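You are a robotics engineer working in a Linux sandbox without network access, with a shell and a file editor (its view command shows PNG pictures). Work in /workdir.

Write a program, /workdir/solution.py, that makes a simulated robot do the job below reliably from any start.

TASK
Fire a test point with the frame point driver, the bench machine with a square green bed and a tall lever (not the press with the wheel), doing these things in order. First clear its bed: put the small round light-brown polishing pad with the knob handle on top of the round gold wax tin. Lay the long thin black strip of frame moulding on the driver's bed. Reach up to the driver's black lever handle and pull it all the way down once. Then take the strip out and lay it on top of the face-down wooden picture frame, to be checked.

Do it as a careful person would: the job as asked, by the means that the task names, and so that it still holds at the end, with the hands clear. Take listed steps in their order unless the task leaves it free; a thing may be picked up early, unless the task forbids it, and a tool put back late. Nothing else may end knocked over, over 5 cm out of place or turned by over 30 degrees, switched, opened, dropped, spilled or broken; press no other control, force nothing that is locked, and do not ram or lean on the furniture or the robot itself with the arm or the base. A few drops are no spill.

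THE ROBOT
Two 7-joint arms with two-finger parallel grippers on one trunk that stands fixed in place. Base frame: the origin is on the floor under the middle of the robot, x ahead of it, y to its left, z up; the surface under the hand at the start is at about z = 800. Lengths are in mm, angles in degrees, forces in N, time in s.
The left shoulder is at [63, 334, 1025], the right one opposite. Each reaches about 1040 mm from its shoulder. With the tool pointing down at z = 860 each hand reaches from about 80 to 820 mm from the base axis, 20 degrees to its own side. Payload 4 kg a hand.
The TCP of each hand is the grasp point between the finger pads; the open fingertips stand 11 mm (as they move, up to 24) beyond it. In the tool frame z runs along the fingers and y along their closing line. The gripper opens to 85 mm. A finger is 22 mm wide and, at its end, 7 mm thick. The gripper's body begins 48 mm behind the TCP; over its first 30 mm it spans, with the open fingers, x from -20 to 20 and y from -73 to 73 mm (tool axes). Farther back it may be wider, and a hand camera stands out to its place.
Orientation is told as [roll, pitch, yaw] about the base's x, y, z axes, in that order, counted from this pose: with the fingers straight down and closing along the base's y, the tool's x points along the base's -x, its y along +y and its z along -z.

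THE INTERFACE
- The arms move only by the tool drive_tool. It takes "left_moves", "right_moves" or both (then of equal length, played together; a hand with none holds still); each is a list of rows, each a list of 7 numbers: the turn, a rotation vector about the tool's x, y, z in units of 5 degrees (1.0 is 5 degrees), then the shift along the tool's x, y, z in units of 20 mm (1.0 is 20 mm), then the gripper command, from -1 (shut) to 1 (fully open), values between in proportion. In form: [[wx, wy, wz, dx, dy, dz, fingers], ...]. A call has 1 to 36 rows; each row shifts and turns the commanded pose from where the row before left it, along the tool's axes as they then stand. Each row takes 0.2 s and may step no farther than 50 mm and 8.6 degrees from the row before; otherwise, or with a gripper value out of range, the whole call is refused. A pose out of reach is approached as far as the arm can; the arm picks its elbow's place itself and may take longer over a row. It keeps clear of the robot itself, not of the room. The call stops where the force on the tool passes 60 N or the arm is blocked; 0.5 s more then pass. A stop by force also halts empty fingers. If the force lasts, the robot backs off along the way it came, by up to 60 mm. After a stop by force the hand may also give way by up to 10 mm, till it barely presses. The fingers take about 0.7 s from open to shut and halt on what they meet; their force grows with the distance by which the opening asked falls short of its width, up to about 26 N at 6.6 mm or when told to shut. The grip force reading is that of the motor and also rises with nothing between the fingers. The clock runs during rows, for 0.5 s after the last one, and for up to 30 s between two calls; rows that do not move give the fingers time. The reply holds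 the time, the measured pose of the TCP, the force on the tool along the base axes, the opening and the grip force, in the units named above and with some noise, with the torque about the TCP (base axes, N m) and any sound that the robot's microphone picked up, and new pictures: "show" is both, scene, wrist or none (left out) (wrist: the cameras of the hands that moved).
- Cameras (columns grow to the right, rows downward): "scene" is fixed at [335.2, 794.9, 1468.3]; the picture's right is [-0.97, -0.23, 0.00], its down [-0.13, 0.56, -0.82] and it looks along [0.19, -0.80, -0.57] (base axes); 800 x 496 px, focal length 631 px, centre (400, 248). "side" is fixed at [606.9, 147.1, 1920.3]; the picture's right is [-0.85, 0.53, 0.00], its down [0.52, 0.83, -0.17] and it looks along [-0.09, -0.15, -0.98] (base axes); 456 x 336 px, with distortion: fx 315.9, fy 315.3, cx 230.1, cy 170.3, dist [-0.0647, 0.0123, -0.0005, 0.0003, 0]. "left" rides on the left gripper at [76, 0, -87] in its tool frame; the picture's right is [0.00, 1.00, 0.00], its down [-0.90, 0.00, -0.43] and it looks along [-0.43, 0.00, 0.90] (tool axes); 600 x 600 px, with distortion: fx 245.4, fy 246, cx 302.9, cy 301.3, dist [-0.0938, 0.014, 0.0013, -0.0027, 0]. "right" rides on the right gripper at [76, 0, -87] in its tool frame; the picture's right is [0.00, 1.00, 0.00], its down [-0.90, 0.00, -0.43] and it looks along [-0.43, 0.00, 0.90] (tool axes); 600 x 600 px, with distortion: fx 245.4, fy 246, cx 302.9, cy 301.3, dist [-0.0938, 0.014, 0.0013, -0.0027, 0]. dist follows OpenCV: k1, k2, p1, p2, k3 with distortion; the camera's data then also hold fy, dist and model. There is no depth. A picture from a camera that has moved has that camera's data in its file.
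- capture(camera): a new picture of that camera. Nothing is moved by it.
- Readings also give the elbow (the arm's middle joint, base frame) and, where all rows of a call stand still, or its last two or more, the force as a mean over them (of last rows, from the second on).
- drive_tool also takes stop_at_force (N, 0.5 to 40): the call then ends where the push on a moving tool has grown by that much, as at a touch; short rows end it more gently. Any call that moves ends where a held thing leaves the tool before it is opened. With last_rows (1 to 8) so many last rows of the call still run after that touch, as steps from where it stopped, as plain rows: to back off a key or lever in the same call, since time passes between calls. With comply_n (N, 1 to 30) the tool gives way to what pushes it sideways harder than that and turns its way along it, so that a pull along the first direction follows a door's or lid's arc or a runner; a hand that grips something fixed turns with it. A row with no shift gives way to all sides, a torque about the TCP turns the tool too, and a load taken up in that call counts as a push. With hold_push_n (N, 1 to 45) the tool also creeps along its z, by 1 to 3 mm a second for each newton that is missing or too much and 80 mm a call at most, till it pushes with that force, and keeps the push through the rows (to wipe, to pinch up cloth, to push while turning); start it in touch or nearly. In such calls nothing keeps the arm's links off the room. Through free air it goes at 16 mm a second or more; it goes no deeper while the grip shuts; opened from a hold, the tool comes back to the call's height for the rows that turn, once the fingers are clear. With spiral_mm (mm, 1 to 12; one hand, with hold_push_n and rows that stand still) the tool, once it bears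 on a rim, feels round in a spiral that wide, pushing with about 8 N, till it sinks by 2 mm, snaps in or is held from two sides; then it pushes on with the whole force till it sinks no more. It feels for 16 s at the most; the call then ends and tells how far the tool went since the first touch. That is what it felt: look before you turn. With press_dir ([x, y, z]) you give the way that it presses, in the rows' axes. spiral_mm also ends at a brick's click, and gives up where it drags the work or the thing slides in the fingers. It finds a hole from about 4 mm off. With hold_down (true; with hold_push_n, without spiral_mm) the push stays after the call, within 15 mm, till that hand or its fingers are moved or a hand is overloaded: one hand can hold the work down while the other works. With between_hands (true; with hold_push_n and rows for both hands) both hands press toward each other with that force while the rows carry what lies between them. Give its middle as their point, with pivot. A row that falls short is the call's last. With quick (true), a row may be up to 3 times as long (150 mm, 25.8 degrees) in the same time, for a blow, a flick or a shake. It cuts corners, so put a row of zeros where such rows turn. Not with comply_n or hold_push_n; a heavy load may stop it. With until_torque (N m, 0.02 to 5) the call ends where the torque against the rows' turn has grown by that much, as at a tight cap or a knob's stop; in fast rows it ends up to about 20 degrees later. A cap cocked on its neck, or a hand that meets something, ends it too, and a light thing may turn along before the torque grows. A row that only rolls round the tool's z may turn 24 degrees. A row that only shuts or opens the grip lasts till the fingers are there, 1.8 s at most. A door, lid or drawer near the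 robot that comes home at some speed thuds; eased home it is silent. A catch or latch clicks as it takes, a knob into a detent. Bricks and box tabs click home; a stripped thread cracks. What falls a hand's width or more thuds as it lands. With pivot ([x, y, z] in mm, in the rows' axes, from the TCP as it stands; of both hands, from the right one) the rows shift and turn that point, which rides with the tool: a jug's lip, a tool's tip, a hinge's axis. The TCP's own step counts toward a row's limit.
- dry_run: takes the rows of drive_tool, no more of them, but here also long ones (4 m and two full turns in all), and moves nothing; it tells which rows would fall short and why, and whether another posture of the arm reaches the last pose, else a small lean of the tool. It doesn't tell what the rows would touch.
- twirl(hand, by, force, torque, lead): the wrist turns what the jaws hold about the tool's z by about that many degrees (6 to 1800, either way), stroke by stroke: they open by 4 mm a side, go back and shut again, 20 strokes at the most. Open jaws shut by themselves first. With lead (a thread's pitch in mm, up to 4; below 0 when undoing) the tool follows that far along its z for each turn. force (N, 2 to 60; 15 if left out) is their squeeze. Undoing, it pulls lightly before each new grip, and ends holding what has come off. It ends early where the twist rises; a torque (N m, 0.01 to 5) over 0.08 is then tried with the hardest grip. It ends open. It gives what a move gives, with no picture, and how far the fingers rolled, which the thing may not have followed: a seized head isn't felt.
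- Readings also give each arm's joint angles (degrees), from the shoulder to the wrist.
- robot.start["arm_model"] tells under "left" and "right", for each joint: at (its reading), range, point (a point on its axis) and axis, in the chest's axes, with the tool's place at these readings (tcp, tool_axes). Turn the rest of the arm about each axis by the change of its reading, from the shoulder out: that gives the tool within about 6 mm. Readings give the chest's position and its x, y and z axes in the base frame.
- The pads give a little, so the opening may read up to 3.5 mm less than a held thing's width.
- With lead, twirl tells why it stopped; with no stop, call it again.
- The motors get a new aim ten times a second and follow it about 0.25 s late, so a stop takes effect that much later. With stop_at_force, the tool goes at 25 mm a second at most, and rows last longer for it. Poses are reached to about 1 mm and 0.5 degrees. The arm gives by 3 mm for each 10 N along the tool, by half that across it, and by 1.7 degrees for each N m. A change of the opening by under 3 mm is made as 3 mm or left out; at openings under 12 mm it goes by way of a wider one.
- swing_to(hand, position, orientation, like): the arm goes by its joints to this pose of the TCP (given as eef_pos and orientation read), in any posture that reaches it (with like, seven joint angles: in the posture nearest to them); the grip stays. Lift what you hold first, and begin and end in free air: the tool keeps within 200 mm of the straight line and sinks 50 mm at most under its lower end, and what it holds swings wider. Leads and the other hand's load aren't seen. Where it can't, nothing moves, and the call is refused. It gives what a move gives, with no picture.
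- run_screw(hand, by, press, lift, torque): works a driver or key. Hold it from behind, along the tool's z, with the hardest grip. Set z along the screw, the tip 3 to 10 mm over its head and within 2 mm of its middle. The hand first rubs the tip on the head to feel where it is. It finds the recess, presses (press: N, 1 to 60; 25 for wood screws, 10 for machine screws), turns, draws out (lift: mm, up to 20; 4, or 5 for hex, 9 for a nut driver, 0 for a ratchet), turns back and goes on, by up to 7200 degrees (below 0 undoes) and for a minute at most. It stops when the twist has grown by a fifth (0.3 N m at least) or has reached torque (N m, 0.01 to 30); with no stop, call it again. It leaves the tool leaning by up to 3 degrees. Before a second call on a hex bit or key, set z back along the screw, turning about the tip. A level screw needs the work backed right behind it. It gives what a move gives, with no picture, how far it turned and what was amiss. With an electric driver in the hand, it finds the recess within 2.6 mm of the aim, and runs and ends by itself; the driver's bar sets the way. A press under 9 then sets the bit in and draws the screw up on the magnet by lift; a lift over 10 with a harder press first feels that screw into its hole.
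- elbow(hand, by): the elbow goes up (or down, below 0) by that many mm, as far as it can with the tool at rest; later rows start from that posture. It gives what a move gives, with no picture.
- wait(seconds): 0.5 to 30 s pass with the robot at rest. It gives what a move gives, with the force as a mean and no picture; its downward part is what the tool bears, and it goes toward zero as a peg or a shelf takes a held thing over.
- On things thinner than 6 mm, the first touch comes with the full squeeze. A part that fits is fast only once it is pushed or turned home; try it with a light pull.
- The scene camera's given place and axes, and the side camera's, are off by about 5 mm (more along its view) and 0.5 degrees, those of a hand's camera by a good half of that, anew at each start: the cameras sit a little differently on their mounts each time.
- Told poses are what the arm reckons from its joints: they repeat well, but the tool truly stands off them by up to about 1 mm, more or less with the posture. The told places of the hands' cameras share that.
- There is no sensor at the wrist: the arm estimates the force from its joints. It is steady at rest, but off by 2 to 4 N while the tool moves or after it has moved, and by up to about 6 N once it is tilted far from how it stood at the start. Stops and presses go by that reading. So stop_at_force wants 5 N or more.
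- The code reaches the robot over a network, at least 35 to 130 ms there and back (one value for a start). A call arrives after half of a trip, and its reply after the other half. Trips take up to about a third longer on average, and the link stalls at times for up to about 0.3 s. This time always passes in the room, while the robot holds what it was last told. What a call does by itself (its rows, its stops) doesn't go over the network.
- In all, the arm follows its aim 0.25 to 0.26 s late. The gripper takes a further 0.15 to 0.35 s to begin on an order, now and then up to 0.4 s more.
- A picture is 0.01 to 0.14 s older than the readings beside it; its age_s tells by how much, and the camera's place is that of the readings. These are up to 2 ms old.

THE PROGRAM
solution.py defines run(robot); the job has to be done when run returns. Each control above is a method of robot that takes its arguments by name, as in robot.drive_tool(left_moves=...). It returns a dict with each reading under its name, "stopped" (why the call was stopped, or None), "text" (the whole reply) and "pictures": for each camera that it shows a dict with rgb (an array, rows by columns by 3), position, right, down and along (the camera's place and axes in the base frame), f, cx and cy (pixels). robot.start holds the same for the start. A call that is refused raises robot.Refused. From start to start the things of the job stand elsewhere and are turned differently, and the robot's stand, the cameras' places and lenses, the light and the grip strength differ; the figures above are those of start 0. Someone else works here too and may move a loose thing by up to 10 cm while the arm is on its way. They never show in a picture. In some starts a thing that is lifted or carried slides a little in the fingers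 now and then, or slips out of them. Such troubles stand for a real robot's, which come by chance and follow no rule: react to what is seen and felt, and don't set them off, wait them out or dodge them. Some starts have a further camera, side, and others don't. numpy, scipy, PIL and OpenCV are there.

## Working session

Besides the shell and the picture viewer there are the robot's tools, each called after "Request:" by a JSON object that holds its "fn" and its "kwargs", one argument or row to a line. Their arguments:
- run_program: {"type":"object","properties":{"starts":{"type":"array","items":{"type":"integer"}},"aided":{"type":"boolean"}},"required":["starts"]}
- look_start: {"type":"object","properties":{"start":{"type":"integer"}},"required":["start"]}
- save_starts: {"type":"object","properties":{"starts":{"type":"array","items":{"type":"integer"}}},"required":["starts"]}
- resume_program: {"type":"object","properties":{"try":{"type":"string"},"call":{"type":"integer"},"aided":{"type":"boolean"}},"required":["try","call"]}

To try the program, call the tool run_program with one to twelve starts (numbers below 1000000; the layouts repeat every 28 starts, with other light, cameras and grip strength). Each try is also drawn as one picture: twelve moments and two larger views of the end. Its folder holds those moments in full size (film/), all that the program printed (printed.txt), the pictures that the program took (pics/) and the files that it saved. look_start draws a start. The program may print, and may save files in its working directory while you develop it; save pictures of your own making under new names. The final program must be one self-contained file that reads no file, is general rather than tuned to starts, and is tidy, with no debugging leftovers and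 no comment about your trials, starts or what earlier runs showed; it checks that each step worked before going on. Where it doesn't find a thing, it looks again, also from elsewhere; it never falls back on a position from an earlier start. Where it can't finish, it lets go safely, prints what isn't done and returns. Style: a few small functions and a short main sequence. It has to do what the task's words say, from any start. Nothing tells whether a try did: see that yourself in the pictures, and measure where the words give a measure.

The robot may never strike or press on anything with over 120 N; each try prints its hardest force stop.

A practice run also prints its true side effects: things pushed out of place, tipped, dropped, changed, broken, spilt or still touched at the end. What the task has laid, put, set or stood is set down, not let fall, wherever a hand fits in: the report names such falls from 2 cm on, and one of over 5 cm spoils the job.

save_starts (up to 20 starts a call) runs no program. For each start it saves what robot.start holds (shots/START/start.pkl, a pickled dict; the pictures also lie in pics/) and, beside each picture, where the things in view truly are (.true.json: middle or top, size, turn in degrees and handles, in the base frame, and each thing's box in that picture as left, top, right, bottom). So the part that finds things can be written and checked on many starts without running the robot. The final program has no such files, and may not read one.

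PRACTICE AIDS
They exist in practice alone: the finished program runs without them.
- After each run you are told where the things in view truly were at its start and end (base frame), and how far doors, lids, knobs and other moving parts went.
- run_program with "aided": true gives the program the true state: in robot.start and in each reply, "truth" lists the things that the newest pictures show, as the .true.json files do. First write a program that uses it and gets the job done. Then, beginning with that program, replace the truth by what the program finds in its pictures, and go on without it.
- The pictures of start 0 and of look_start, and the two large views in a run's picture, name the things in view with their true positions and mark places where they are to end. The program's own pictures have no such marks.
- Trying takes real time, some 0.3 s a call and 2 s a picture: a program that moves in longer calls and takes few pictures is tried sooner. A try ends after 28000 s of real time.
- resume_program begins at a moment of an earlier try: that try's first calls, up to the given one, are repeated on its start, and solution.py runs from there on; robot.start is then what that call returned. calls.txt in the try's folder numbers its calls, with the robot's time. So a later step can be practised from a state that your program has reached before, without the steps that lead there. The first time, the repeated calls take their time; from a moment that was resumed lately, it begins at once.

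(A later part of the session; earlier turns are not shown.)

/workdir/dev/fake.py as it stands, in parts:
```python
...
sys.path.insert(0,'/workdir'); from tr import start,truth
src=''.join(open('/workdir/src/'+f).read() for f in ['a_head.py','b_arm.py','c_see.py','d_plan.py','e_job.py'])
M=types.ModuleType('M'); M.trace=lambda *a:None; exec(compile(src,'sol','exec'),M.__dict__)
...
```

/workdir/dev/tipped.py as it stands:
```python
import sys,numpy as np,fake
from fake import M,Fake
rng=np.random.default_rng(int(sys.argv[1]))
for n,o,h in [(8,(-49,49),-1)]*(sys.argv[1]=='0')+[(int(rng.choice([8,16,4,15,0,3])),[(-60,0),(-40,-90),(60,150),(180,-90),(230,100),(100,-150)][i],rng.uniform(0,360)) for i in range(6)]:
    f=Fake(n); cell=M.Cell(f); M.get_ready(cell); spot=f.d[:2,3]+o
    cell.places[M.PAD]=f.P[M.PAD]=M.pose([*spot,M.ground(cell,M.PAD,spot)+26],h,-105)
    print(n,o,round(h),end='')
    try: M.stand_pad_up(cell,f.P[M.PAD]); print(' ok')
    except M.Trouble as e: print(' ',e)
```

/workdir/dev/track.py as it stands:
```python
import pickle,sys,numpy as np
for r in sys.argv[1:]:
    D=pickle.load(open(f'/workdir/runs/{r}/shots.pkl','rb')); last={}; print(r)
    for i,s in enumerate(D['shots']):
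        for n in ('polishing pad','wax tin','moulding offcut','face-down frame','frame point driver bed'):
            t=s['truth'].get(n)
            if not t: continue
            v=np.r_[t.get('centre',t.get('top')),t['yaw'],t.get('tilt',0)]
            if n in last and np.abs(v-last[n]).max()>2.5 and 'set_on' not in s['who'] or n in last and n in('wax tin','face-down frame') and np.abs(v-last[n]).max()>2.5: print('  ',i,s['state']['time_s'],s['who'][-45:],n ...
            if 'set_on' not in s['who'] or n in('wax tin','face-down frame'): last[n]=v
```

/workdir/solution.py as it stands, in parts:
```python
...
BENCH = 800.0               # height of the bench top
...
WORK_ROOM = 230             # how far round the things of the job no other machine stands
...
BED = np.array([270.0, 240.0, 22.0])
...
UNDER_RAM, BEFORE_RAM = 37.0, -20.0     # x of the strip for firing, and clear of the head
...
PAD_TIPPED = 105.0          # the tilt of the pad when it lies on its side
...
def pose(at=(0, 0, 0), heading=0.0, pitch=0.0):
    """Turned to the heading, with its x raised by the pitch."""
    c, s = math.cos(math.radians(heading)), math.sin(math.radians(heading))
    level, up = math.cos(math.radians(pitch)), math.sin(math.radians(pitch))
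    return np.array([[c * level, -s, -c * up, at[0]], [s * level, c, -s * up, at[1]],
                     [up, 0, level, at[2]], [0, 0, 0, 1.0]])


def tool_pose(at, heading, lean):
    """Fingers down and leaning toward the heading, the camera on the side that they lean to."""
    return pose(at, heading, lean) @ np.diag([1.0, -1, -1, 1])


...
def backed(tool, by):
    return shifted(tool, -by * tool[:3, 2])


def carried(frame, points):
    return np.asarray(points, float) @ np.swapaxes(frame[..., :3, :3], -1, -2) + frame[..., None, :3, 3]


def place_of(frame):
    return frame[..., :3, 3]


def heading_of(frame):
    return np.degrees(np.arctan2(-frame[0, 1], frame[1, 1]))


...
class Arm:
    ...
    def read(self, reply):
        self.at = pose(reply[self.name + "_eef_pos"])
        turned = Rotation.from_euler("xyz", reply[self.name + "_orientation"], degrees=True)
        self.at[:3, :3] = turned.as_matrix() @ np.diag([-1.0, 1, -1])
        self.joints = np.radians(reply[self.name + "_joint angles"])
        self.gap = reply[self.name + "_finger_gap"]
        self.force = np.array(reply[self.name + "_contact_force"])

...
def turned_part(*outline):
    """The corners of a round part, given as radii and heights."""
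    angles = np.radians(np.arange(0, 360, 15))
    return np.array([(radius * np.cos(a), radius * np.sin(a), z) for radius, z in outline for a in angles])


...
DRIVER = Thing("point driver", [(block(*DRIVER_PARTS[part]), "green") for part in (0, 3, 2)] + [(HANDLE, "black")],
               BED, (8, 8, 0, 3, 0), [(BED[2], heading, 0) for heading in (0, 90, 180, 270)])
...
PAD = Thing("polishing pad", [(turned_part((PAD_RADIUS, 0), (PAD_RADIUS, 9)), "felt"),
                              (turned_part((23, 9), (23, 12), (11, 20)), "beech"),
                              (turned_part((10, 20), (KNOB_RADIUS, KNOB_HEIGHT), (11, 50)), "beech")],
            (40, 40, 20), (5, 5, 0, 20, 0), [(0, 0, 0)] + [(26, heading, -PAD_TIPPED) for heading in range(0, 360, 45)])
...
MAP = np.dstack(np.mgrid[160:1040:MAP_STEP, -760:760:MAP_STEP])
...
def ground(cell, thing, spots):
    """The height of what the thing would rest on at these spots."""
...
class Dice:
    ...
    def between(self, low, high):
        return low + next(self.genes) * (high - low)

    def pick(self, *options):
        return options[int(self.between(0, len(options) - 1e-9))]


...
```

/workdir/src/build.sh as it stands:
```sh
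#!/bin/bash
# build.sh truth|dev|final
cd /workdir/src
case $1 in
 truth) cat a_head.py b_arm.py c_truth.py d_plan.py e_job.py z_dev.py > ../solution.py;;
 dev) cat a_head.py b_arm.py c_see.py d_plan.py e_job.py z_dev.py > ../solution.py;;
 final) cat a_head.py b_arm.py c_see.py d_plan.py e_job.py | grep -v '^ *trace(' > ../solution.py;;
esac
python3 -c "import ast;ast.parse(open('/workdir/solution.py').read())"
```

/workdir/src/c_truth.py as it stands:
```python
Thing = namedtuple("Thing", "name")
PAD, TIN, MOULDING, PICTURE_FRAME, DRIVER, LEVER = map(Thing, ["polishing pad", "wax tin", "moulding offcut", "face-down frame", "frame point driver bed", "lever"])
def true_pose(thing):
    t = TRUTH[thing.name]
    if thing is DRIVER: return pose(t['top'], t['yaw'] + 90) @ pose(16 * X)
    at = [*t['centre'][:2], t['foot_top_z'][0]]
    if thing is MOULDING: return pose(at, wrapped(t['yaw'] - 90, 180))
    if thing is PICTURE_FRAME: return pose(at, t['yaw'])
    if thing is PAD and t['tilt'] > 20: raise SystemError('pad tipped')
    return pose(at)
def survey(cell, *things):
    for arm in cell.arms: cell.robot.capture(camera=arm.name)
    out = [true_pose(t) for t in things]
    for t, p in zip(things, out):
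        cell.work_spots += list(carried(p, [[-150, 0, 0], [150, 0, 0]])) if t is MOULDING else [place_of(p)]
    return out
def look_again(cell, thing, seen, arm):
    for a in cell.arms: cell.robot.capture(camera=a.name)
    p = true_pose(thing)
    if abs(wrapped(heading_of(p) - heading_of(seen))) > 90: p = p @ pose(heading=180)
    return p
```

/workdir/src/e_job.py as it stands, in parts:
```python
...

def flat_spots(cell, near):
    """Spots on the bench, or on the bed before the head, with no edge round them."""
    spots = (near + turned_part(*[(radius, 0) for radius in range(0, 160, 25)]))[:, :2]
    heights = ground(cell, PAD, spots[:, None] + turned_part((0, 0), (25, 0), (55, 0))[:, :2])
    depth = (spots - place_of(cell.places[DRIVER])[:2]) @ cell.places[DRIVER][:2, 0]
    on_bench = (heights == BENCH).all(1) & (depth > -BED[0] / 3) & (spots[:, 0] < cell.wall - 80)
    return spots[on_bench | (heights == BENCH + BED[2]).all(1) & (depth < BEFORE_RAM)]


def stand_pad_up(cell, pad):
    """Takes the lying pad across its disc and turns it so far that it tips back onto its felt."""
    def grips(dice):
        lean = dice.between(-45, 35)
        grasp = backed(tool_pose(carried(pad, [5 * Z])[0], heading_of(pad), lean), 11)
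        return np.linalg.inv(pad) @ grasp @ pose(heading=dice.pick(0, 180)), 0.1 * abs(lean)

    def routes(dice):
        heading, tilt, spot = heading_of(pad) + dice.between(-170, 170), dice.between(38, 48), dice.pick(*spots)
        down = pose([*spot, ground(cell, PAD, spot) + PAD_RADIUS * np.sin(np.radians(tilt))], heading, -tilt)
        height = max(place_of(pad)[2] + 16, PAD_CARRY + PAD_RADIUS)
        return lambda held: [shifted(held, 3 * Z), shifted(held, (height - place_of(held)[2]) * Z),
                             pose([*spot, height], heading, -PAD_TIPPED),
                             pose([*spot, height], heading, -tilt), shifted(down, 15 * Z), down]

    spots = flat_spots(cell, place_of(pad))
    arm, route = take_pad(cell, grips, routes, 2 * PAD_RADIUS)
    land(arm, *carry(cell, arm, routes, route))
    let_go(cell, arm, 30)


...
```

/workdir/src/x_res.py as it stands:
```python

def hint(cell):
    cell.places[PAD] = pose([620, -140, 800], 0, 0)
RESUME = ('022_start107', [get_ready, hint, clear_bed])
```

```bash
cd /workdir; python3 - <<'E'
def sub(f,a,b):
    p='/workdir/src/'+f; s=open(p).read(); assert s.count(a)==1,(f,a,s.count(a)); open(p,'w').write(s.replace(a,b))
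sub('e_job.py','''def flat_spots(cell, near):
    """Spots on the bench, or on the bed before the head, with no edge round them."""
    spots = (near + turned_part(*[(radius, 0) for radius in range(0, 160, 25)]))[:, :2]
    heights = ground(cell, PAD, spots[:, None] + turned_part((0, 0), (25, 0), (55, 0))[:, :2])
    depth = (spots - place_of(cell.places[DRIVER])[:2]) @ cell.places[DRIVER][:2, 0]
    on_bench = (heights == BENCH).all(1) & (depth > -BED[0] / 3) & (spots[:, 0] < cell.wall - 80)
    return spots[on_bench | (heights == BENCH + BED[2]).all(1) & (depth < BEFORE_RAM)]
''','''def flat_spots(cell):
    """Spots on the bed before the head, or on the bench behind it, with no edge round them."""
    spots = MAP[::4, ::4].reshape(-1, 2)
    heights = ground(cell, PAD, spots[:, None] + turned_part((25, 0), (55, 0))[:, :2])
    depth, aside = ((spots - place_of(cell.places[DRIVER])[:2]) @ cell.places[DRIVER][:2, :2]).T
    on_bed = (heights == BENCH + BED[2]).all(1) & (depth < BEFORE_RAM)
    on_bench = (heights == BENCH).all(1) & (depth > 0) & (spots[:, 0] < cell.wall - 80)
    return spots[on_bed | on_bench & (np.abs(aside) < WORK_ROOM - 30)]
''')
sub('e_job.py','''        lean = dice.between(-45, 35)
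        grasp = backed(tool_pose(carried(pad, [5 * Z])[0], heading_of(pad), lean), 11)
        return np.linalg.inv(pad) @ grasp @ pose(heading=dice.pick(0, 180)), 0.1 * abs(lean)
''','''        lean, roll = dice.between(-50, 40), dice.between(-15, 15)
        grip = pose(5 * Z, roll, PAD_TIPPED) @ backed(tool_pose((0, 0, 0), 0, lean), 11)
        return grip @ pose(heading=dice.pick(0, 180)), 0.1 * abs(lean) + 0.4 * abs(roll)
''')
sub('e_job.py','''        heading, tilt, spot = heading_of(pad) + dice.between(-170, 170), dice.between(38, 48), dice.pick(*spots)
''','''        heading, tilt = heading_of(pad) + dice.between(-170, 170), dice.between(38, 48)
        wish = place_of(pad)[:2] + [dice.between(-300, 300), dice.between(-300, 300)]
        spot = spots[np.argmin(np.linalg.norm(spots - wish, axis=1))]
''')
sub('e_job.py','spots = flat_spots(cell, place_of(pad))','spots = flat_spots(cell)')
E
cd dev; export OMP_NUM_THREADS=1; python3 tipped.py 0 > /tmp/ba.txt 2>&1 & python3 tipped.py 1; wait; cat /tmp/ba.txt; cd ..; src/build.sh dev; cat src/x_res.py >> solution.py
```

```text
4 (-60, 0) 342 | r 5/8 l12 ok
15 (-40, -90) 52 | r 14/6 l9 ok
0 (60, 150) 112 | l 0/6 l17 ok
3 (180, -90) 152  no clear way was found
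16 (230, 100) 147 | l 0/7 l35 ok
0 (100, -150) 198 | l 27/14 l27 ok
8 (-49, 49) -1 | r 11/9 l14 ok
3 (-60, 0) 97 | r 2/8 l43 ok
15 (-40, -90) 15 | r 8/7 l7 ok
8 (60, 150) 293 | r 3/10 l29 ok
8 (180, -90) 329 | r 6/6 l13 ok
15 (230, 100) 263  no clear way was found
15 (100, -150) 196 | r 30/9 l19 ok
```

Request:
{"fn": "resume_program", "kwargs": {
  "try": "022_start107",
  "call": 34,
  "aided": true
}}

```text
start 107: the program ran to its end; ended at 154 s after 34 calls; force stops 0; side effects: wax pad tipped; picture: runs/023_start107/film.png
truly, at the start (base frame, mm): polishing pad middle [510.0, -300.0, 847.0], turned 90.0 degrees; wax tin middle [880.0, -250.0, 808.0], turned 90.0 degrees; moulding offcut middle [698.0, 161.0, 808.0], turned 90.0 degrees; frame point driver bed top [569.0, -270.0, 822.0], turned -90.0 degrees; frame point driver lever middle [625.0, -270.0, 1050.0], turned to -0.0 degrees (shut 0.0, open 62.0); face-down frame middle [500.0, 0.0, 808.0], turned -88.0 degrees
truly, at the end (base frame, mm): polishing pad middle [611.0, -128.0, 820.0], turned 56.0 degrees; wax tin middle [880.0, -250.0, 808.0], turned 90.0 degrees; moulding offcut middle [698.0, 161.0, 808.0], turned 90.0 degrees; frame point driver bed top [569.0, -270.0, 822.0], turned -90.0 degrees; frame point driver lever middle [625.0, -270.0, 1050.0], turned to -0.0 degrees (shut 0.0, open 62.0); face-down frame middle [500.0, 0.0, 808.0], turned -88.0 degrees
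truly, parts that move: frame point driver lever turns from 0 (shut) to 62 (open) degrees: -0 at the start, -0 to -0 on the way, -0 at the end; bag sealer arm turns from 0 (shut) to 28 (open) degrees: -0 at the start, -0 to -0 on the way, -0 at the end; bag sealer power switch turns from -7 (shut) to 7 (open) degrees: -7 at the start, -7 to -7 on the way, -7 at the end; frame point driver ram slides from 0 (shut) to 30 (open) mm: -0 at the start, -0 to -0 on the way, -0 at the end; book press wheel turns from 0 (shut) to 1800 (open) degrees: 0 at the start, 0 to 0 on the way, 0 at the end; book press platen slides from 0 (shut) to 60 (open) mm: -0 at the start, -0 to -0 on the way, -0 at the end
get_ready True
hint True
clear bed: the polishing pad has moved
clear bed: no clear way was found
clear bed: no clear way was found
clear bed: no clear way was found
clear_bed False
```

```bash
cd /workdir; R=023_start107; python3 dev/track.py $R; grep -hE '^(find pol|again pol)' runs/$R/log.txt | cut -c1-90; grep -E 'stand_pad.*(feel|close_on|carry)' runs/$R/log.txt | grep -v shot | sed -E 's/q \[[^]]*\]//; s/resumed>clear_bed>stand_pad_up>//; s/, / /g' | cut -c1-140 | head -8
```

```text
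023_start107
find polishing pad 0.49 [438.7 -85.3 842. ] 107.9 -105.0
again polishing pad 0.54 [443.6 -40.3 842. ] -105.2 -105.0
find polishing pad 0.45 [432.5 -41.  842. ] 81.5 105.0
find polishing pad 0.48 [432.1 -39.8 842. ] 85.1 105.0
find polishing pad 0.47 [430.8 -40.  842. ] 84.9 105.0
```

```bash
cd /workdir && wc -l src/*.py && cat src/build.sh && cat src/a_head.py src/b_arm.py
```

```text
  124 src/a_head.py
  134 src/b_arm.py
  408 src/c_see.py
   22 src/c_truth.py
  150 src/d_plan.py
  422 src/e_job.py
    4 src/x_res.py
   18 src/x_tip.py
   35 src/z_dev.py
 1317 total
#!/bin/bash
# build.sh truth|dev|final
cd /workdir/src
case $1 in
 truth) cat a_head.py b_arm.py c_truth.py d_plan.py e_job.py z_dev.py > ../solution.py;;
 dev) cat a_head.py b_arm.py c_see.py d_plan.py e_job.py z_dev.py > ../solution.py;;
 final) cat a_head.py b_arm.py c_see.py d_plan.py e_job.py | grep -v '^ *trace(' > ../solution.py;;
esac
python3 -c "import ast;ast.parse(open('/workdir/solution.py').read())"
"""Fire a test point with the frame point driver.

The hand cameras find the things; every motion is rehearsed on a model of the arm before it is
made; every step is checked and, if need be, done again. Lengths in mm, angles in degrees.
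"""
import math
from collections import namedtuple
from itertools import combinations

import cv2
import numpy as np
from scipy.optimize import least_squares, minimize
from scipy.spatial.transform import Rotation

HANDS = {"left": 1, "right": -1}
X, Y, Z = np.eye(3)
BENCH = 800.0               # height of the bench top
CLUTTER = BENCH + 35        # top of books and the like
MACHINES = BENCH + 315      # top of the other bench machines
HIGH = BENCH + 420          # the tool is in free air from here up
WORK_ROOM = 230             # how far round the things of the job no other machine stands
LOOKOUTS = [(300, 260, 0), (520, 300, -80), (600, 240, -30)]    # x, y and heading of the left hand; the first is home

# The driver. Its frame lies in the middle of the bed's top, with x toward the column.
BED = np.array([270.0, 240.0, 22.0])
DRIVER_PARTS = [((0, 0, -11), BED), ((72, 0, 5.5), (8, 230, 11)),       # bed, fence
                ((50, 0, 57), (50, 44, 52)), ((100, 0, 42), (50, 50, 84))]  # head, column
PIVOT, LEVER_LENGTH, LEVER_REST, LEVER_TRAVEL = np.array([85.0, 0, 89]), 210.0, 18.0, 62.0
HANDLE_LENGTH, HANDLE_WIDTH = 90.0, 23.0
UNDER_RAM, BEFORE_RAM = 37.0, -20.0     # x of the strip for firing, and clear of the head

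# The loose things. Their frames lie in the middle of their undersides.
STRIP = np.array([297.0, 22.0, 16.0])
FRAME = np.array([200.0, 160.0, 16.0])
TIN_RADIUS, TIN_HEIGHT, TIN_TOP = 45.0, 16.0, 13.0
PAD_RADIUS, KNOB_RADIUS, KNOB_HEIGHT = 25.0, 14.0, 46.0
PAD_TIPPED = 105.0          # the tilt of the pad when it lies on its side

FINGER_TIP, FINGER_WIDTH, FULL_GAP = 23.6, 22.0, 85.0


class Trouble(Exception):
    """A step did not go as it should."""


# ---------------------------------------------------------------- poses (4 x 4 matrices)

def pose(at=(0, 0, 0), heading=0.0, pitch=0.0):
    """Turned to the heading, with its x raised by the pitch."""
    c, s = math.cos(math.radians(heading)), math.sin(math.radians(heading))
    level, up = math.cos(math.radians(pitch)), math.sin(math.radians(pitch))
    return np.array([[c * level, -s, -c * up, at[0]], [s * level, c, -s * up, at[1]],
                     [up, 0, level, at[2]], [0, 0, 0, 1.0]])


def tool_pose(at, heading, lean):
    """Fingers down and leaning toward the heading, the camera on the side that they lean to."""
    return pose(at, heading, lean) @ np.diag([1.0, -1, -1, 1])


def shifted(start, by):
    result = start.copy()
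    result[:3, 3] += by
    return result


def backed(tool, by):
    return shifted(tool, -by * tool[:3, 2])


def carried(frame, points):
    return np.asarray(points, float) @ np.swapaxes(frame[..., :3, :3], -1, -2) + frame[..., None, :3, 3]


def place_of(frame):
    return frame[..., :3, 3]


def heading_of(frame):
    return np.degrees(np.arctan2(-frame[0, 1], frame[1, 1]))


def pitch_of(frame):
    return np.degrees(np.arctan2(frame[2, 0], frame[2, 2]))


def apart(a, b):
    return np.linalg.norm(place_of(a) - place_of(b), axis=-1)


def wrapped(angle, period=360.0):
    return (angle + period / 2) % period - period / 2


def turn_between(a, b):
    return Rotation.from_matrix(np.swapaxes(a[..., :3, :3], -1, -2) @ b[..., :3, :3]).as_rotvec()


def steps_between(a, b, length, angle):
    """Poses from a (left out) to b, at most that length and angle apart."""
    turn = turn_between(a, b)
    turned = np.degrees(np.linalg.norm(turn, axis=-1))
    count = int(np.ceil(max(np.max(apart(a, b)) / length, np.max(turned) / angle, 1)))
    for part in np.arange(1, count + 1) / count:
        step = a + part * (b - a)
        step[..., :3, :3] = a[..., :3, :3] @ Rotation.from_rotvec(part * turn).as_matrix()
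        yield step


def distance_to_segment(points, a, b):
    along = np.clip((points - a) @ (b - a) / max((b - a) @ (b - a), 1e-9), 0, 1)
    return np.linalg.norm(points - a - along[..., None] * (b - a), axis=-1)


def distance_to_box(points, middle, size):
    beyond = np.abs(points - middle) - np.asarray(size) / 2
    return np.linalg.norm(np.maximum(beyond, 0), axis=-1) + np.minimum(beyond.max(-1), 0)


def lever_pose(driver, pulled):
    """The handle's middle, with z along the lever and y along the handle."""
    return driver @ pose(PIVOT, 0, LEVER_REST + pulled) @ pose(LEVER_LENGTH * Z)


# ---------------------------------------------------------------- the arms

class Arm:
    """One arm: its model, its readings and its moves."""

    UPPER_ARM = [(0.4, 55), (0.6, 55), (0.8, 58), (1.0, 72)]            # share of its length, radius
    FOREARM = [(0.2, 55), (0.4, 48), (0.6, 50), (0.8, 54), (1.0, 60)]
    HAND = np.array([[0, 0, -260, 50], [0, 0, -210, 45], [0, 0, -165, 47], [0, 0, -115, 42],
                     [0, 0, -78, 36], [55, 0, -165, 38], [76, 0, -102, 34], [0, 45, -62, 25],
                     [0, -45, -62, 25], [0, 26, -25, 17], [0, -26, -25, 17]], float)

    def __init__(self, cell, name):
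        robot = cell.robot
        self.cell, self.robot, self.name, self.side = cell, robot, name, HANDS[name]
        model = robot.start["arm_model"][name]
        chest = pose(robot.start["chest position"])
        chest[:3, :3] = np.transpose(robot.start["chest axes"])
        self.zero, self.limits = np.radians(model["at"]), np.radians(model["range"])
        self.points = carried(chest, model["point"])
        self.axes = model["axis"] @ chest[:3, :3].T
        self.axes /= np.linalg.norm(self.axes, axis=1, keepdims=True)
        self.tool = chest @ pose(model["tcp"])
        self.tool[:3, :3] = chest[:3, :3] @ np.transpose(model["tool_axes"])
        self.opening, self.holding, self.grip = FULL_GAP, None, None
        self.mount, self.wood = np.zeros(6), np.zeros(3)    # its camera's error, and the bench's colour in it
        self.read(robot.start)
        self.aim = self.at
        self.rest = self.posture_for(self.lookout(LOOKOUTS[0]))

    def lookout(self, place):
        x, y, heading = place
        return tool_pose([x, y * self.side, HIGH + 50], heading * self.side, 25)

    def read(self, reply):
        self.at = pose(reply[self.name + "_eef_pos"])
        turned = Rotation.from_euler("xyz", reply[self.name + "_orientation"], degrees=True)
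        self.at[:3, :3] = turned.as_matrix() @ np.diag([-1.0, 1, -1])
        self.joints = np.radians(reply[self.name + "_joint angles"])
        self.gap = reply[self.name + "_finger_gap"]
        self.force = np.array(reply[self.name + "_contact_force"])

    def forward(self, joints):
        """Tool poses, joint places and joint axes for many postures at once."""
        link, points, axes = np.tile(np.eye(4), (len(joints), 1, 1)), [], []
        for point, axis, angle in zip(self.points, self.axes, (joints - self.zero).T):
            points.append(link[:, :3, :3] @ point + place_of(link))
            axes.append(link[:, :3, :3] @ axis)
            link[:, :3, :3] = link[:, :3, :3] @ Rotation.from_rotvec(np.outer(angle, axis)).as_matrix()
            link[:, :3, 3] = points[-1] - link[:, :3, :3] @ point
        return link @ self.tool, np.stack(points, 1), np.stack(axes, 1)

    def solve(self, joints, goals, rounds):
        """Brings the postures to the goals by the least joint motion, as the robot does."""
        for _ in range(rounds):
            tool, points, axes = self.forward(joints)
            turn = (tool[:, :3, :3] @ turn_between(tool, goals)[..., None])[..., 0]
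            error = np.hstack([(place_of(goals) - place_of(tool)) / 300, turn])
            rates = np.concatenate([np.cross(axes, place_of(tool)[:, None] - points) / 300, axes], 2)
            normal = np.swapaxes(rates, 1, 2) @ rates + 1e-3 * np.eye(6)
            step = (rates @ np.linalg.solve(normal, error[..., None]))[..., 0]
            step /= np.maximum(1, np.abs(step).max(1, keepdims=True) / 0.4)
            joints = np.clip(joints + step, *self.limits.T)
        return joints

    def posture_for(self, goal):
        """The posture with the elbow up and the wrist unwound."""
        return self.solve(np.radians([[0, 0, 0, 80, 0, 80, 0]]), goal[None], 30)[0]

    def spare(self, joints):
        """How far the postures are from a joint's limit, a straight elbow or a locked wrist or shoulder."""
        limit = np.minimum(joints - self.limits[:, 0], self.limits[:, 1] - joints).min(1)
        lock = np.hypot(np.sin(joints[:, [1, 5]]), np.cos(joints[:, [2, 4]])).min(1)
        return np.min([np.degrees(limit), np.degrees(joints[:, 3]) - 15, 0.5 * np.degrees(lock) - 4], 0)

    def balls(self, joints):
        """Tool poses, and the arm as balls: their middles and radii."""
        tool, points, _ = self.forward(joints)
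        shoulder, elbow, wrist = points[:, 1], points[:, 3], points[:, 5]
        links = [shoulder + part * (elbow - shoulder) for part, _ in self.UPPER_ARM]
        links += [elbow + part * (wrist - elbow) for part, _ in self.FOREARM]
        middles = np.concatenate([np.stack(links, 1), carried(tool, self.HAND[:, :3])], 1)
        return tool, middles, np.r_[[r for _, r in self.UPPER_ARM + self.FOREARM], self.HAND[:, 3]]

    def drive(self, way, step=30.0, **options):
        """Moves through the poses; returns why the move was stopped, if it was."""
        rows, last = [], self.aim
        fingers = 2 * self.opening / FULL_GAP - 1
        for goal in way:
            for following in steps_between(last, goal, step, 6.0):
                shift = last[:3, :3].T @ (place_of(following) - place_of(last))
                rows.append(np.r_[np.degrees(turn_between(last, following)) / 5, shift / 20, fingers].tolist())
                last = following
        for first in range(0, len(rows), 36):
            reply = self.robot.drive_tool(**{self.name + "_moves": rows[first:first + 36]}, **options)
            self.read(reply)
            stopped = reply["stopped"] or ("out of reach" if "out of reach" in reply["text"] else None)
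            if stopped:
                break
        self.aim = self.at if stopped else last
        if self.holding and (self.gap < 8 or "left the tool" in (stopped or "")):
            raise Trouble(f"the {self.release().name} slipped out of the fingers")
        return stopped

    def move(self, *way):
        stopped = self.drive(way, {PAD: 10.0, MOULDING: 20.0}.get(self.holding, 30.0))
        if stopped:
            raise Trouble(f"the {self.name} arm did not get through: {stopped}")

    def feel(self, goal, step=2.0, force=7.0):
        """Creeps toward the goal; tells whether the tool met something."""
        return bool(self.drive([goal], step, stop_at_force=force))

    def release(self):
        """Till it is seen again, what was held is taken to lie where it left the fingers."""
        thing, self.holding = self.holding, None
        if thing:
            self.cell.places[thing] = grounded(self.cell, thing, self.at @ np.linalg.inv(self.grip))
        return thing

    def set_fingers(self, opening):
        self.release()
        self.opening = opening
        self.drive([self.aim])

    def swing(self, goal, posture):
        turned = Rotation.from_matrix(goal[:3, :3] @ np.diag([-1.0, 1, -1]))
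        self.read(self.robot.swing_to(hand=self.name, position=place_of(goal).tolist(),
                                      orientation=turned.as_euler("xyz", degrees=True).tolist(),
                                      like=np.degrees(posture).tolist()))
        self.aim = self.at
        if apart(self.at, goal) > 10:
            raise Trouble(f"the {self.name} arm did not swing to its place")
```

```bash
cd /workdir && cat src/c_see.py
```

```text
# ---------------------------------------------------------------- what the things look like

def block(middle, size):
    return np.array([(x, y, z) for x in (-1, 1) for y in (-1, 1) for z in (-1, 1)]) * np.array(size) / 2 + middle


def turned_part(*outline):
    """The corners of a round part, given as radii and heights."""
    angles = np.radians(np.arange(0, 360, 15))
    return np.array([(radius * np.cos(a), radius * np.sin(a), z) for radius, z in outline for a in angles])


# Colours relative to the bench's wood, as logarithms: brightness, red / green, blue / green.
# Each has its look in shade, in plain light and with gloss, and how far it may stray from these.
COLOURS = {
    "wood": [(-0.6, 0.07, -0.14), (-0.15, 0.015, -0.02), (0.2, -0.03, 0.05), (0.2, 0.05, 0.11)],
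    "green": [(-1.2, -0.43, -0.08), (-0.45, -0.45, 0.12), (0.1, -0.29, 0.24), (0.3, 0.10, 0.13)],
    "black": [(-1.9, -0.03, 0.10), (-1.2, -0.11, 0.24), (-0.5, -0.16, 0.31), (0.3, 0.11, 0.18)],
    "gold": [(-1.0, 0.18, -0.80), (-0.3, 0.04, -0.45), (0.05, 0.02, -0.42), (0.3, 0.12, 0.22)],
    "beech": [(-0.7, 0.16, -0.20), (-0.15, 0.08, -0.03), (0.22, 0.04, 0.02), (0.2, 0.05, 0.17)],
    "felt": [(-0.5, -0.07, 0.12), (-0.1, -0.11, 0.17), (0.2, -0.11, 0.17), (0.2, 0.06, 0.10)],
    "rim": [(-0.5, 0.12, -0.05), (-0.15, 0.10, 0.02), (0.05, 0.08, 0.04), (0.2, 0.06, 0.11)],
    "board": [(-0.9, 0.05, 0.0), (-0.5, 0.025, 0.06), (-0.3, 0.02, 0.07), (0.17, 0.05, 0.09)],
}
COMMON = ["felt"]           # paper has it too: it counts only where it stands out sharply

HANDLE = carried(lever_pose(np.eye(4), 0), turned_part(
    (HANDLE_WIDTH / 2, -HANDLE_LENGTH / 2), (HANDLE_WIDTH / 2, HANDLE_LENGTH / 2))[:, [0, 2, 1]])
ROD = carried(lever_pose(np.eye(4), 0), turned_part((7, 0), (7, -LEVER_LENGTH)))


class Thing:
    """A thing of the job, as the cameras know it.

    parts: convex, each with its colour.  top: length, width and height of what is searched for.
    stances: height, heading and pitch of the ways it can rest.
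    play: the first steps in x, y, z, heading and pitch when its pose is fitted.
    """

    def __init__(self, name, parts, top, play, stances=((0, 0, 0),)):
        self.name, self.top, self.play, self.stances = name, top, np.array(play, float), stances
        self.parts = [points for points, _ in parts]
        self.colours = [colour for _, colour in parts]


DRIVER = Thing("point driver", [(block(*DRIVER_PARTS[part]), "green") for part in (0, 3, 2)] + [(HANDLE, "black")],
               BED, (8, 8, 0, 3, 0), [(BED[2], heading, 0) for heading in (0, 90, 180, 270)])
TIN = Thing("wax tin", [(turned_part((TIN_RADIUS, 0), (TIN_RADIUS, TIN_HEIGHT)), "gold")],
            (80, 80, TIN_TOP), (6, 6, 0, 0, 0))
PICTURE_FRAME = Thing("picture frame", [(block(FRAME * Z / 2, FRAME), "rim"),
                                        (block((0, 0, 14), (FRAME[0] - 36, FRAME[1] - 36, 0)), "board")],
                      FRAME, (6, 6, 0, 3, 0))
MOULDING = Thing("strip", [(block((0, 0, 7), STRIP - 2 * Z), "black")], STRIP - 4 * Z, (10, 5, 6, 2, 2))
PAD = Thing("polishing pad", [(turned_part((PAD_RADIUS, 0), (PAD_RADIUS, 9)), "felt"),
                              (turned_part((23, 9), (23, 12), (11, 20)), "beech"),
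                              (turned_part((10, 20), (KNOB_RADIUS, KNOB_HEIGHT), (11, 50)), "beech")],
            (40, 40, 20), (5, 5, 0, 20, 0), [(0, 0, 0)] + [(26, heading, -PAD_TIPPED) for heading in range(0, 360, 45)])


# ---------------------------------------------------------------- seeing

MAP_STEP = 4.0
MAP = np.dstack(np.mgrid[160:1040:MAP_STEP, -760:760:MAP_STEP])


class View:
    """A picture of a hand's camera, straightened, and which of its pixels show the bench unhidden."""

    SIZE, FOCAL = 840, 300.0

    def __init__(self, picture, arm):
        lens = np.array([[picture["f"], 0, picture["cx"]], [0, picture["fy"], picture["cy"]], [0, 0, 1]])
        straight = np.array([[self.FOCAL, 0, self.SIZE / 2], [0, self.FOCAL, self.SIZE / 2], [0, 0, 1]])
        maps = cv2.initUndistortRectifyMap(lens, np.array(picture["dist"]), None, straight,
                                           (self.SIZE, self.SIZE), cv2.CV_32FC1)
        rgb = cv2.GaussianBlur(picture["rgb"].astype(np.float32), (0, 0), 0.8)
        red, green, blue = cv2.split(np.log(cv2.remap(rgb, *maps, cv2.INTER_LINEAR) + 4))
        self.colours = np.dstack([(red + green + blue) / 3, red - green, blue - green])
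        self.known = cv2.remap(np.ones(rgb.shape[:2], np.uint8), *maps, cv2.INTER_NEAREST)
        self.told = np.array(picture["position"]), np.array([picture["right"], picture["down"], picture["along"]])
        self.maps = {}
        self.mount(arm.mount)
        self.hide(gripper_parts(arm))

    def mount(self, error):
        """Corrects the camera's told place by a turn and a shift in its own axes."""
        place, axes = self.told
        self.place, self.axes = place + error[3:] @ axes, Rotation.from_rotvec(error[:3]).as_matrix() @ axes

    def rays(self, pixels):
        own = np.c_[pixels - self.SIZE / 2, np.full(len(pixels), self.FOCAL)]
        return own / np.linalg.norm(own, axis=1, keepdims=True) @ self.axes

    def landmarks(self):
        grey = cv2.normalize(np.exp(self.colours[..., 0] / 2), None, 0, 255, cv2.NORM_MINMAX, cv2.CV_8U)
        points, marks = cv2.SIFT_create(contrastThreshold=0.015).detectAndCompute(grey, cv2.erode(self.known, np.ones((9, 9))))
        return np.array([point.pt for point in points]), marks

    def project(self, points):
        own = (points - self.place) @ self.axes.T
        return self.FOCAL * own[..., :2] / np.maximum(own[..., 2:], 10) + self.SIZE / 2

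    def outline(self, points):
        return cv2.convexHull(self.project(points).astype(np.float32))[:, 0]

    def hide(self, parts):
        for points in parts:
            if ((points - self.place) @ self.axes[2]).max() > 10:
                outline = self.outline(points).round().astype(np.int32)
                cv2.fillConvexPoly(self.known, outline, 0)
                cv2.polylines(self.known, [outline], True, 0, 7)

    def from_above(self, image, height):
        """The image laid out on the map of the bench."""
        where = self.project(np.dstack([MAP, height + np.zeros(MAP.shape[:2])])).astype(np.float32)
        return cv2.remap(image, where, None, cv2.INTER_LINEAR)

    def wood(self):
        """The commonest warm colour on the bench."""
        colours = self.from_above(self.colours, BENCH)[(self.from_above(self.known, BENCH) > 0) & (MAP[..., 0] > 380)]
        colours = colours[(colours[:, 1] > 0.08) & (colours[:, 2] < -0.2)]
        middle = np.median(colours, 0)
        for _ in range(5):
            middle = np.median(colours[(np.abs(colours - middle) < [0.4, 0.05, 0.1]).all(1)], 0)
        return middle

    def nearness(self, colour):
        *looks, stray = np.array(COLOURS[colour], np.float32)
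        off = [distance_to_segment(self.colours / stray, a / stray, b / stray) for a, b in zip(looks, looks[1:])]
        return np.exp(-2.5 * np.min(off, 0) ** 2).astype(np.float32)

    def likeness(self, colour):
        """For each pixel, from 0 to 1, how much it looks like that colour rather than like the bench."""
        if not self.maps:
            self.maps["wood"] = self.nearness("wood")
        if colour not in self.maps:
            near = self.nearness(colour)
            self.maps[colour] = near / (near + self.maps["wood"] + 0.06)
        return self.maps[colour]

    def paint(self, thing, where):
        """The thing's parts (1, 2, ...) and a band round each (101, 102, ...), in a window of the picture."""
        outlines = [self.outline(carried(where, points)) for points in thing.parts]
        band = int(np.clip(self.FOCAL * 7 / np.linalg.norm(place_of(where) - self.place), 4, 12))
        low = np.clip(np.vstack(outlines).min(0) - band, 0, self.SIZE - 1).astype(int)
        high = np.clip(np.vstack(outlines).max(0) + band + 1, low + 1, self.SIZE).astype(int)
        labels = np.zeros((high - low)[::-1], np.uint8)
        from_top = (self.place - place_of(where)) @ where[:3, 2] > 0
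        fine = [(label, ((outline - low) * 16).astype(np.int32)) for label, outline in enumerate(outlines, 1)]
        for label, outline in fine[::1 if from_top else -1]:
            cv2.polylines(labels, [outline], True, 100 + label, 2 * band, shift=4)
        for label, outline in fine[::1 if from_top else -1]:
            cv2.fillConvexPoly(labels, outline, label, shift=4)
        return labels, np.s_[low[1]:high[1], low[0]:high[0]], max(map(cv2.contourArea, outlines))

    def match(self, thing, where):
        """For each part, inside it and in its band: the likeness to its colour, summed, and the area in sight."""
        labels, window, area = self.paint(thing, where)
        labels *= self.known[window]
        sums = []
        for part, colour in enumerate(thing.colours, 1):
            pixels = [self.likeness(colour)[window][labels == label] for label in (part, 100 + part)]
            sums.append([(each.sum(), each.size) for each in pixels])
        return np.array(sums) / max(area, 1)


def gripper_parts(arm):
    """The fingers with their links, and the gripper's body."""
    inner = arm.gap / 2
    fingers = [np.vstack([block((0, side * (inner + 5), 2), (FINGER_WIDTH, 11, 2 * FINGER_TIP - 4)),
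                          block((0, side * (inner + 18), -24), (36, 36, 0))]) for side in (-1, 1)]
    links = [np.vstack([block((0, side * (inner + 18), -24), (36, 36, 0)),
                        block((0, side * 45, -75), (40, 90, 0))]) for side in (-1, 1)]
    return [carried(arm.at, part) for part in fingers + links + [block((0, 0, -79), (50, 90, 42))]]


def mount_error(views):
    """How a camera really sits on its hand: so that rays to the same landmarks meet."""
    pairs = []
    for (a, (in_a, marks_a)), (b, (in_b, marks_b)) in combinations([(view, view.landmarks()) for view in views], 2):
        same = [best for best, second in cv2.BFMatcher().knnMatch(marks_a, marks_b, 2)
                if best.distance < 0.8 * second.distance]
        pairs.append((a, in_a[[match.queryIdx for match in same]], b, in_b[[match.trainIdx for match in same]]))

    def misses(error, scale):
        for view in views:
            view.mount(error)
        found = [error / [0.005, 0.005, 0.005, 3, 3, 3]]
        for a, in_a, b, in_b in pairs:
            normal = np.cross(b.place - a.place, a.rays(in_a))
            miss = View.FOCAL * np.sum(normal * b.rays(in_b), 1) / np.linalg.norm(normal, axis=1)
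            found.append(miss / np.hypot(1, miss / scale))
        return np.concatenate(found)

    error = np.zeros(6)
    for scale in (4.0, 1.0):
        error = least_squares(misses, error, x_scale="jac", args=(scale,)).x
    return error


def take_view(cell, arm, whole_driver=False):
    view = View(cell.robot.capture(camera=arm.name)["pictures"][arm.name], arm)
    view.colours -= arm.wood
    if arm.holding:
        view.hide([carried(arm.at @ np.linalg.inv(arm.grip), part) for part in arm.holding.parts])
    if not whole_driver:
        hide_driver(cell, view)
    return view


def hide_driver(cell, view):
    view.hide([carried(cell.places[DRIVER], part) for part in DRIVER.parts[1:] + [ROD]])


def ground(cell, thing, spots):
    """The height of what the thing would rest on at these spots."""
    height = np.full(spots.shape[:-1], BENCH)
    for support in (PICTURE_FRAME, TIN, DRIVER) if thing in (PAD, MOULDING) else ():
        if support in cell.places:
            own = (spots - place_of(cell.places[support])[:2]) @ cell.places[support][:2, :2]
            height[(np.abs(own) < np.array(support.top[:2]) / 2).all(-1)] = BENCH + support.top[2]
    return height


def grounded(cell, thing, where):
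    spot = place_of(where)[:2]
    return pose([*spot, ground(cell, thing, spot)], heading_of(where))


def likely_spots(cell, thing, views, allowed):
    """Where on the map of the bench a patch of the thing's colours, size and shape stands out."""
    height = ground(cell, thing, MAP) + thing.top[2]
    seen = [[view.from_above(view.likeness(colour) * view.known, height) for colour in set(thing.colours)]
            for view in views]
    seen = sum(cv2.morphologyEx(layer, cv2.MORPH_OPEN, np.ones((3, 3))) for layers in seen for layer in layers)
    seen /= np.maximum(1, sum(view.from_above(view.known.astype(np.float32), height) for view in views))
    length, width, _ = thing.top
    reach = np.ceil((np.hypot(length, width) / 2 + 20) / MAP_STEP)
    offsets = MAP_STEP * np.dstack(np.mgrid[-reach:reach + 1, -reach:reach + 1])
    headings = np.arange(0, 180, 90 if length == width else 3 if length > 4 * width else 8)
    scores = []
    for heading in headings:
        own = offsets @ pose(heading=heading)[:2, :2]
        outside = distance_to_box(own, 0, (length, width))
        band = (outside > 4) & (outside < 18)
        inner, *sides = [cv2.filter2D(seen, -1, area / area.sum(), borderType=cv2.BORDER_CONSTANT)
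                         for area in (outside <= 0, band & (own[..., 1] > 0), band & (own[..., 1] < 0))]
        scores.append(inner - np.maximum(*sides))
    best = np.where(allowed, np.max(scores, 0), -1)
    for _ in range(6):
        peak = np.unravel_index(np.argmax(best), best.shape)
        yield MAP[peak], headings[np.argmax([score[peak] for score in scores])]
        best[np.linalg.norm(MAP - MAP[peak], axis=-1) < 20 + length / 4] = -1


def contrast(sums):
    (inside, area), (around, band) = sums.sum(0)
    return inside / (area + 0.03) - around / (band + 0.001), area


def score_of(thing, views, where):
    """How well the thing in that pose stands out in the views."""
    sums, common = sum(view.match(thing, where) for view in views), np.isin(thing.colours, COMMON)
    (own, own_area), (rest, rest_area) = contrast(sums[~common]), contrast(sums[common])
    return (own * own_area + (own + max(rest - 0.4, 0)) * rest_area) / (own_area + rest_area + 0.06)


def fit(thing, views, start):
    """The pose near that start in which the thing matches the views best.

    One view alone tells nothing new of height and pitch.
    """
    play = thing.play * ([1, 1, 0, 1, 0] if len(views) == 1 else 1)
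    free, stiff = np.diag(play)[play > 0], np.array([0.001, 0.001, 0.004, 0.001, 0.004])[play > 0]

    def moved(steps):
        *shift, turn, pitch = steps @ free
        at = place_of(start) + pose(heading=heading_of(start))[:3, :3] @ shift
        return pose(at, heading_of(start) + turn, pitch_of(start) + pitch)

    def cost(steps):
        return stiff @ steps ** 2 - score_of(thing, views, moved(steps))

    steps = np.zeros(len(free))
    for size in (1.5, -0.6):
        simplex = steps + size * np.vstack([np.zeros(len(free)), np.eye(len(free))])
        steps = minimize(cost, steps, method="Nelder-Mead", options=dict(
            initial_simplex=simplex, xatol=0.05, fatol=0.002, maxfev=200)).x
    return moved(steps)


def search_area(cell, thing, within):
    """On the bench round the thing's last place; while it has none, more widely round the driver."""
    if DRIVER not in cell.places:
        return np.ones(MAP.shape[:2], bool)
    driver = cell.places[DRIVER]
    middle, reach = (cell.places[thing], within) if thing in cell.places else (driver, 3 * within)
    on_bench = MAP[..., 0] > place_of(driver)[0] - BED[0] / 2 - 60
    return on_bench & (np.linalg.norm(MAP - place_of(middle)[:2], axis=-1) < reach)


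def locate(cell, thing, views, within):
    """The best score and pose of the thing in the views. In doubt it has not moved, nor tipped."""
    def rated(where):
        look_alike = score_of(thing, cell.scenery, where) if thing is PAD and cell.scenery else 0
        return score_of(thing, views, where) - max(look_alike, 0), where

    def merit(found):
        return found[0] - 0.1 * (abs(pitch_of(found[1]) - pitch_of(cell.places.get(thing, pose()))) > 45)

    starts = []
    for spot, heading in likely_spots(cell, thing, views, search_area(cell, thing, within)):
        for height, turn, pitch in thing.stances:
            start = pose([*spot, ground(cell, thing, spot) + height], heading + turn, pitch)
            starts.append(shifted(start, -thing.top[2] * start[:3, 2] * [1, 1, 0]))
    starts.sort(key=lambda start: -merit(rated(start)))
    found = [rated(fit(thing, views, start)) for start in starts[:max(3, len(starts) // 5)]]
    if thing in cell.places:
        score, where = rated(fit(thing, views, cell.places[thing]))
        found.append((score + 0.03, where))
    return max(found, key=merit)


def go_to_lookout(arm, lookout):
    goal = arm.lookout(lookout)
    if apart(arm.at, goal) > 5:
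        arm.swing(goal, arm.posture_for(goal))


def find(cell, thing, views, least, within):
    """Notes the thing's place if it shows well enough in the views."""
    score, where = locate(cell, thing, views, within)
    trace('find', thing.name, round(score, 2), place_of(where).round(1), round(heading_of(where), 1), round(pitch_of(where), 1))
    if score < least:
        return False
    cell.places[thing] = settled(cell, thing, where)
    if thing is DRIVER:
        for view in views:
            hide_driver(cell, view)
    elif thing is PAD and not cell.scenery:
        cell.scenery = views[:2]
        for view in cell.scenery:
            view.hide([carried(where, part) for part in PAD.parts])
    return True


def settled(cell, thing, where):
    """A thing that seems to lie almost flat on a known surface does lie flat on it."""
    flat = grounded(cell, thing, where)
    return flat if apart(flat, where) < 6 and abs(pitch_of(where)) < 2 else where


def survey(cell, *things):
    """Finds the things with both hands' cameras, from further lookouts if need be."""
    views, missing = [], list(things)
    for lookout, least, within in zip(LOOKOUTS, (0.42, 0.34, 0.26), (200, 280, 450)):
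        for arm in cell.arms:
            go_to_lookout(arm, lookout)
        views += [take_view(cell, arm, DRIVER in things) for arm in cell.arms]
        if DRIVER in things and DRIVER not in missing:
            for view in views[-2:]:
                hide_driver(cell, view)
        while missing and find(cell, missing[0], views, least, within):
            missing.pop(0)
        if not missing:
            break
    for arm in cell.arms:
        go_to_lookout(arm, LOOKOUTS[0])
    if missing:
        cell.scenery = []
        raise Trouble(f"the {missing[0].name} is not to be seen")
    return [cell.places[thing] for thing in things]


def look_again(cell, thing, arm):
    """Looks at the thing from close by; tells whether it is still where it was."""
    seen = cell.places[thing]
    score, now = locate(cell, thing, [take_view(cell, arm)], 150)
    trace('again', thing.name, round(score, 2), place_of(now).round(1), round(heading_of(now), 1), round(pitch_of(now), 1))
    if score < 0.18:
        raise Trouble(f"the {thing.name} is no longer to be seen")
    if thing in (PAD, TIN) and now[2, 2] > 0.9:
        now = pose(place_of(now), heading_of(seen))
    elif abs(wrapped(heading_of(now) - heading_of(seen))) > 90:
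        now = now @ pose(heading=180)
    cell.places[thing] = now
    return apart(now, seen) < 15 and np.degrees(np.linalg.norm(turn_between(now, seen))) < 20


def get_ready(cell):
    """Trues the cameras up on a round of the lookouts, and finds the things and the wall."""
    for arm in cell.arms:
        arm.wood = np.zeros(3)
        views = [take_view(cell, arm, True)]
        arm.move(shifted(arm.aim, max(0, HIGH - place_of(arm.aim)[2]) * Z))
        for lookout in LOOKOUTS[::-1]:
            go_to_lookout(arm, lookout)
            views.append(take_view(cell, arm, True))
        arm.mount, arm.wood = mount_error(views), views[-1].wood()
        trace('mount', arm.name, np.degrees(arm.mount[:3]).round(2), arm.mount[3:].round(1))
    driver, tin, frame, strip = survey(cell, DRIVER, TIN, PICTURE_FRAME, MOULDING)
    cell.work_spots = [place_of(tin), place_of(frame), *carried(strip, [-STRIP * X / 2, STRIP * X / 2])]
    cell.places[PAD] = driver       # the search for the pad begins on the bed
    view = take_view(cell, cell.arms[0])
    wooden = view.from_above(view.nearness("wood") * view.known, BENCH).mean(1) > 0.1
    cell.wall = MAP[wooden, 0, 0].max(initial=place_of(tin)[0] + TIN_RADIUS)
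    trace('wall', cell.wall)
```

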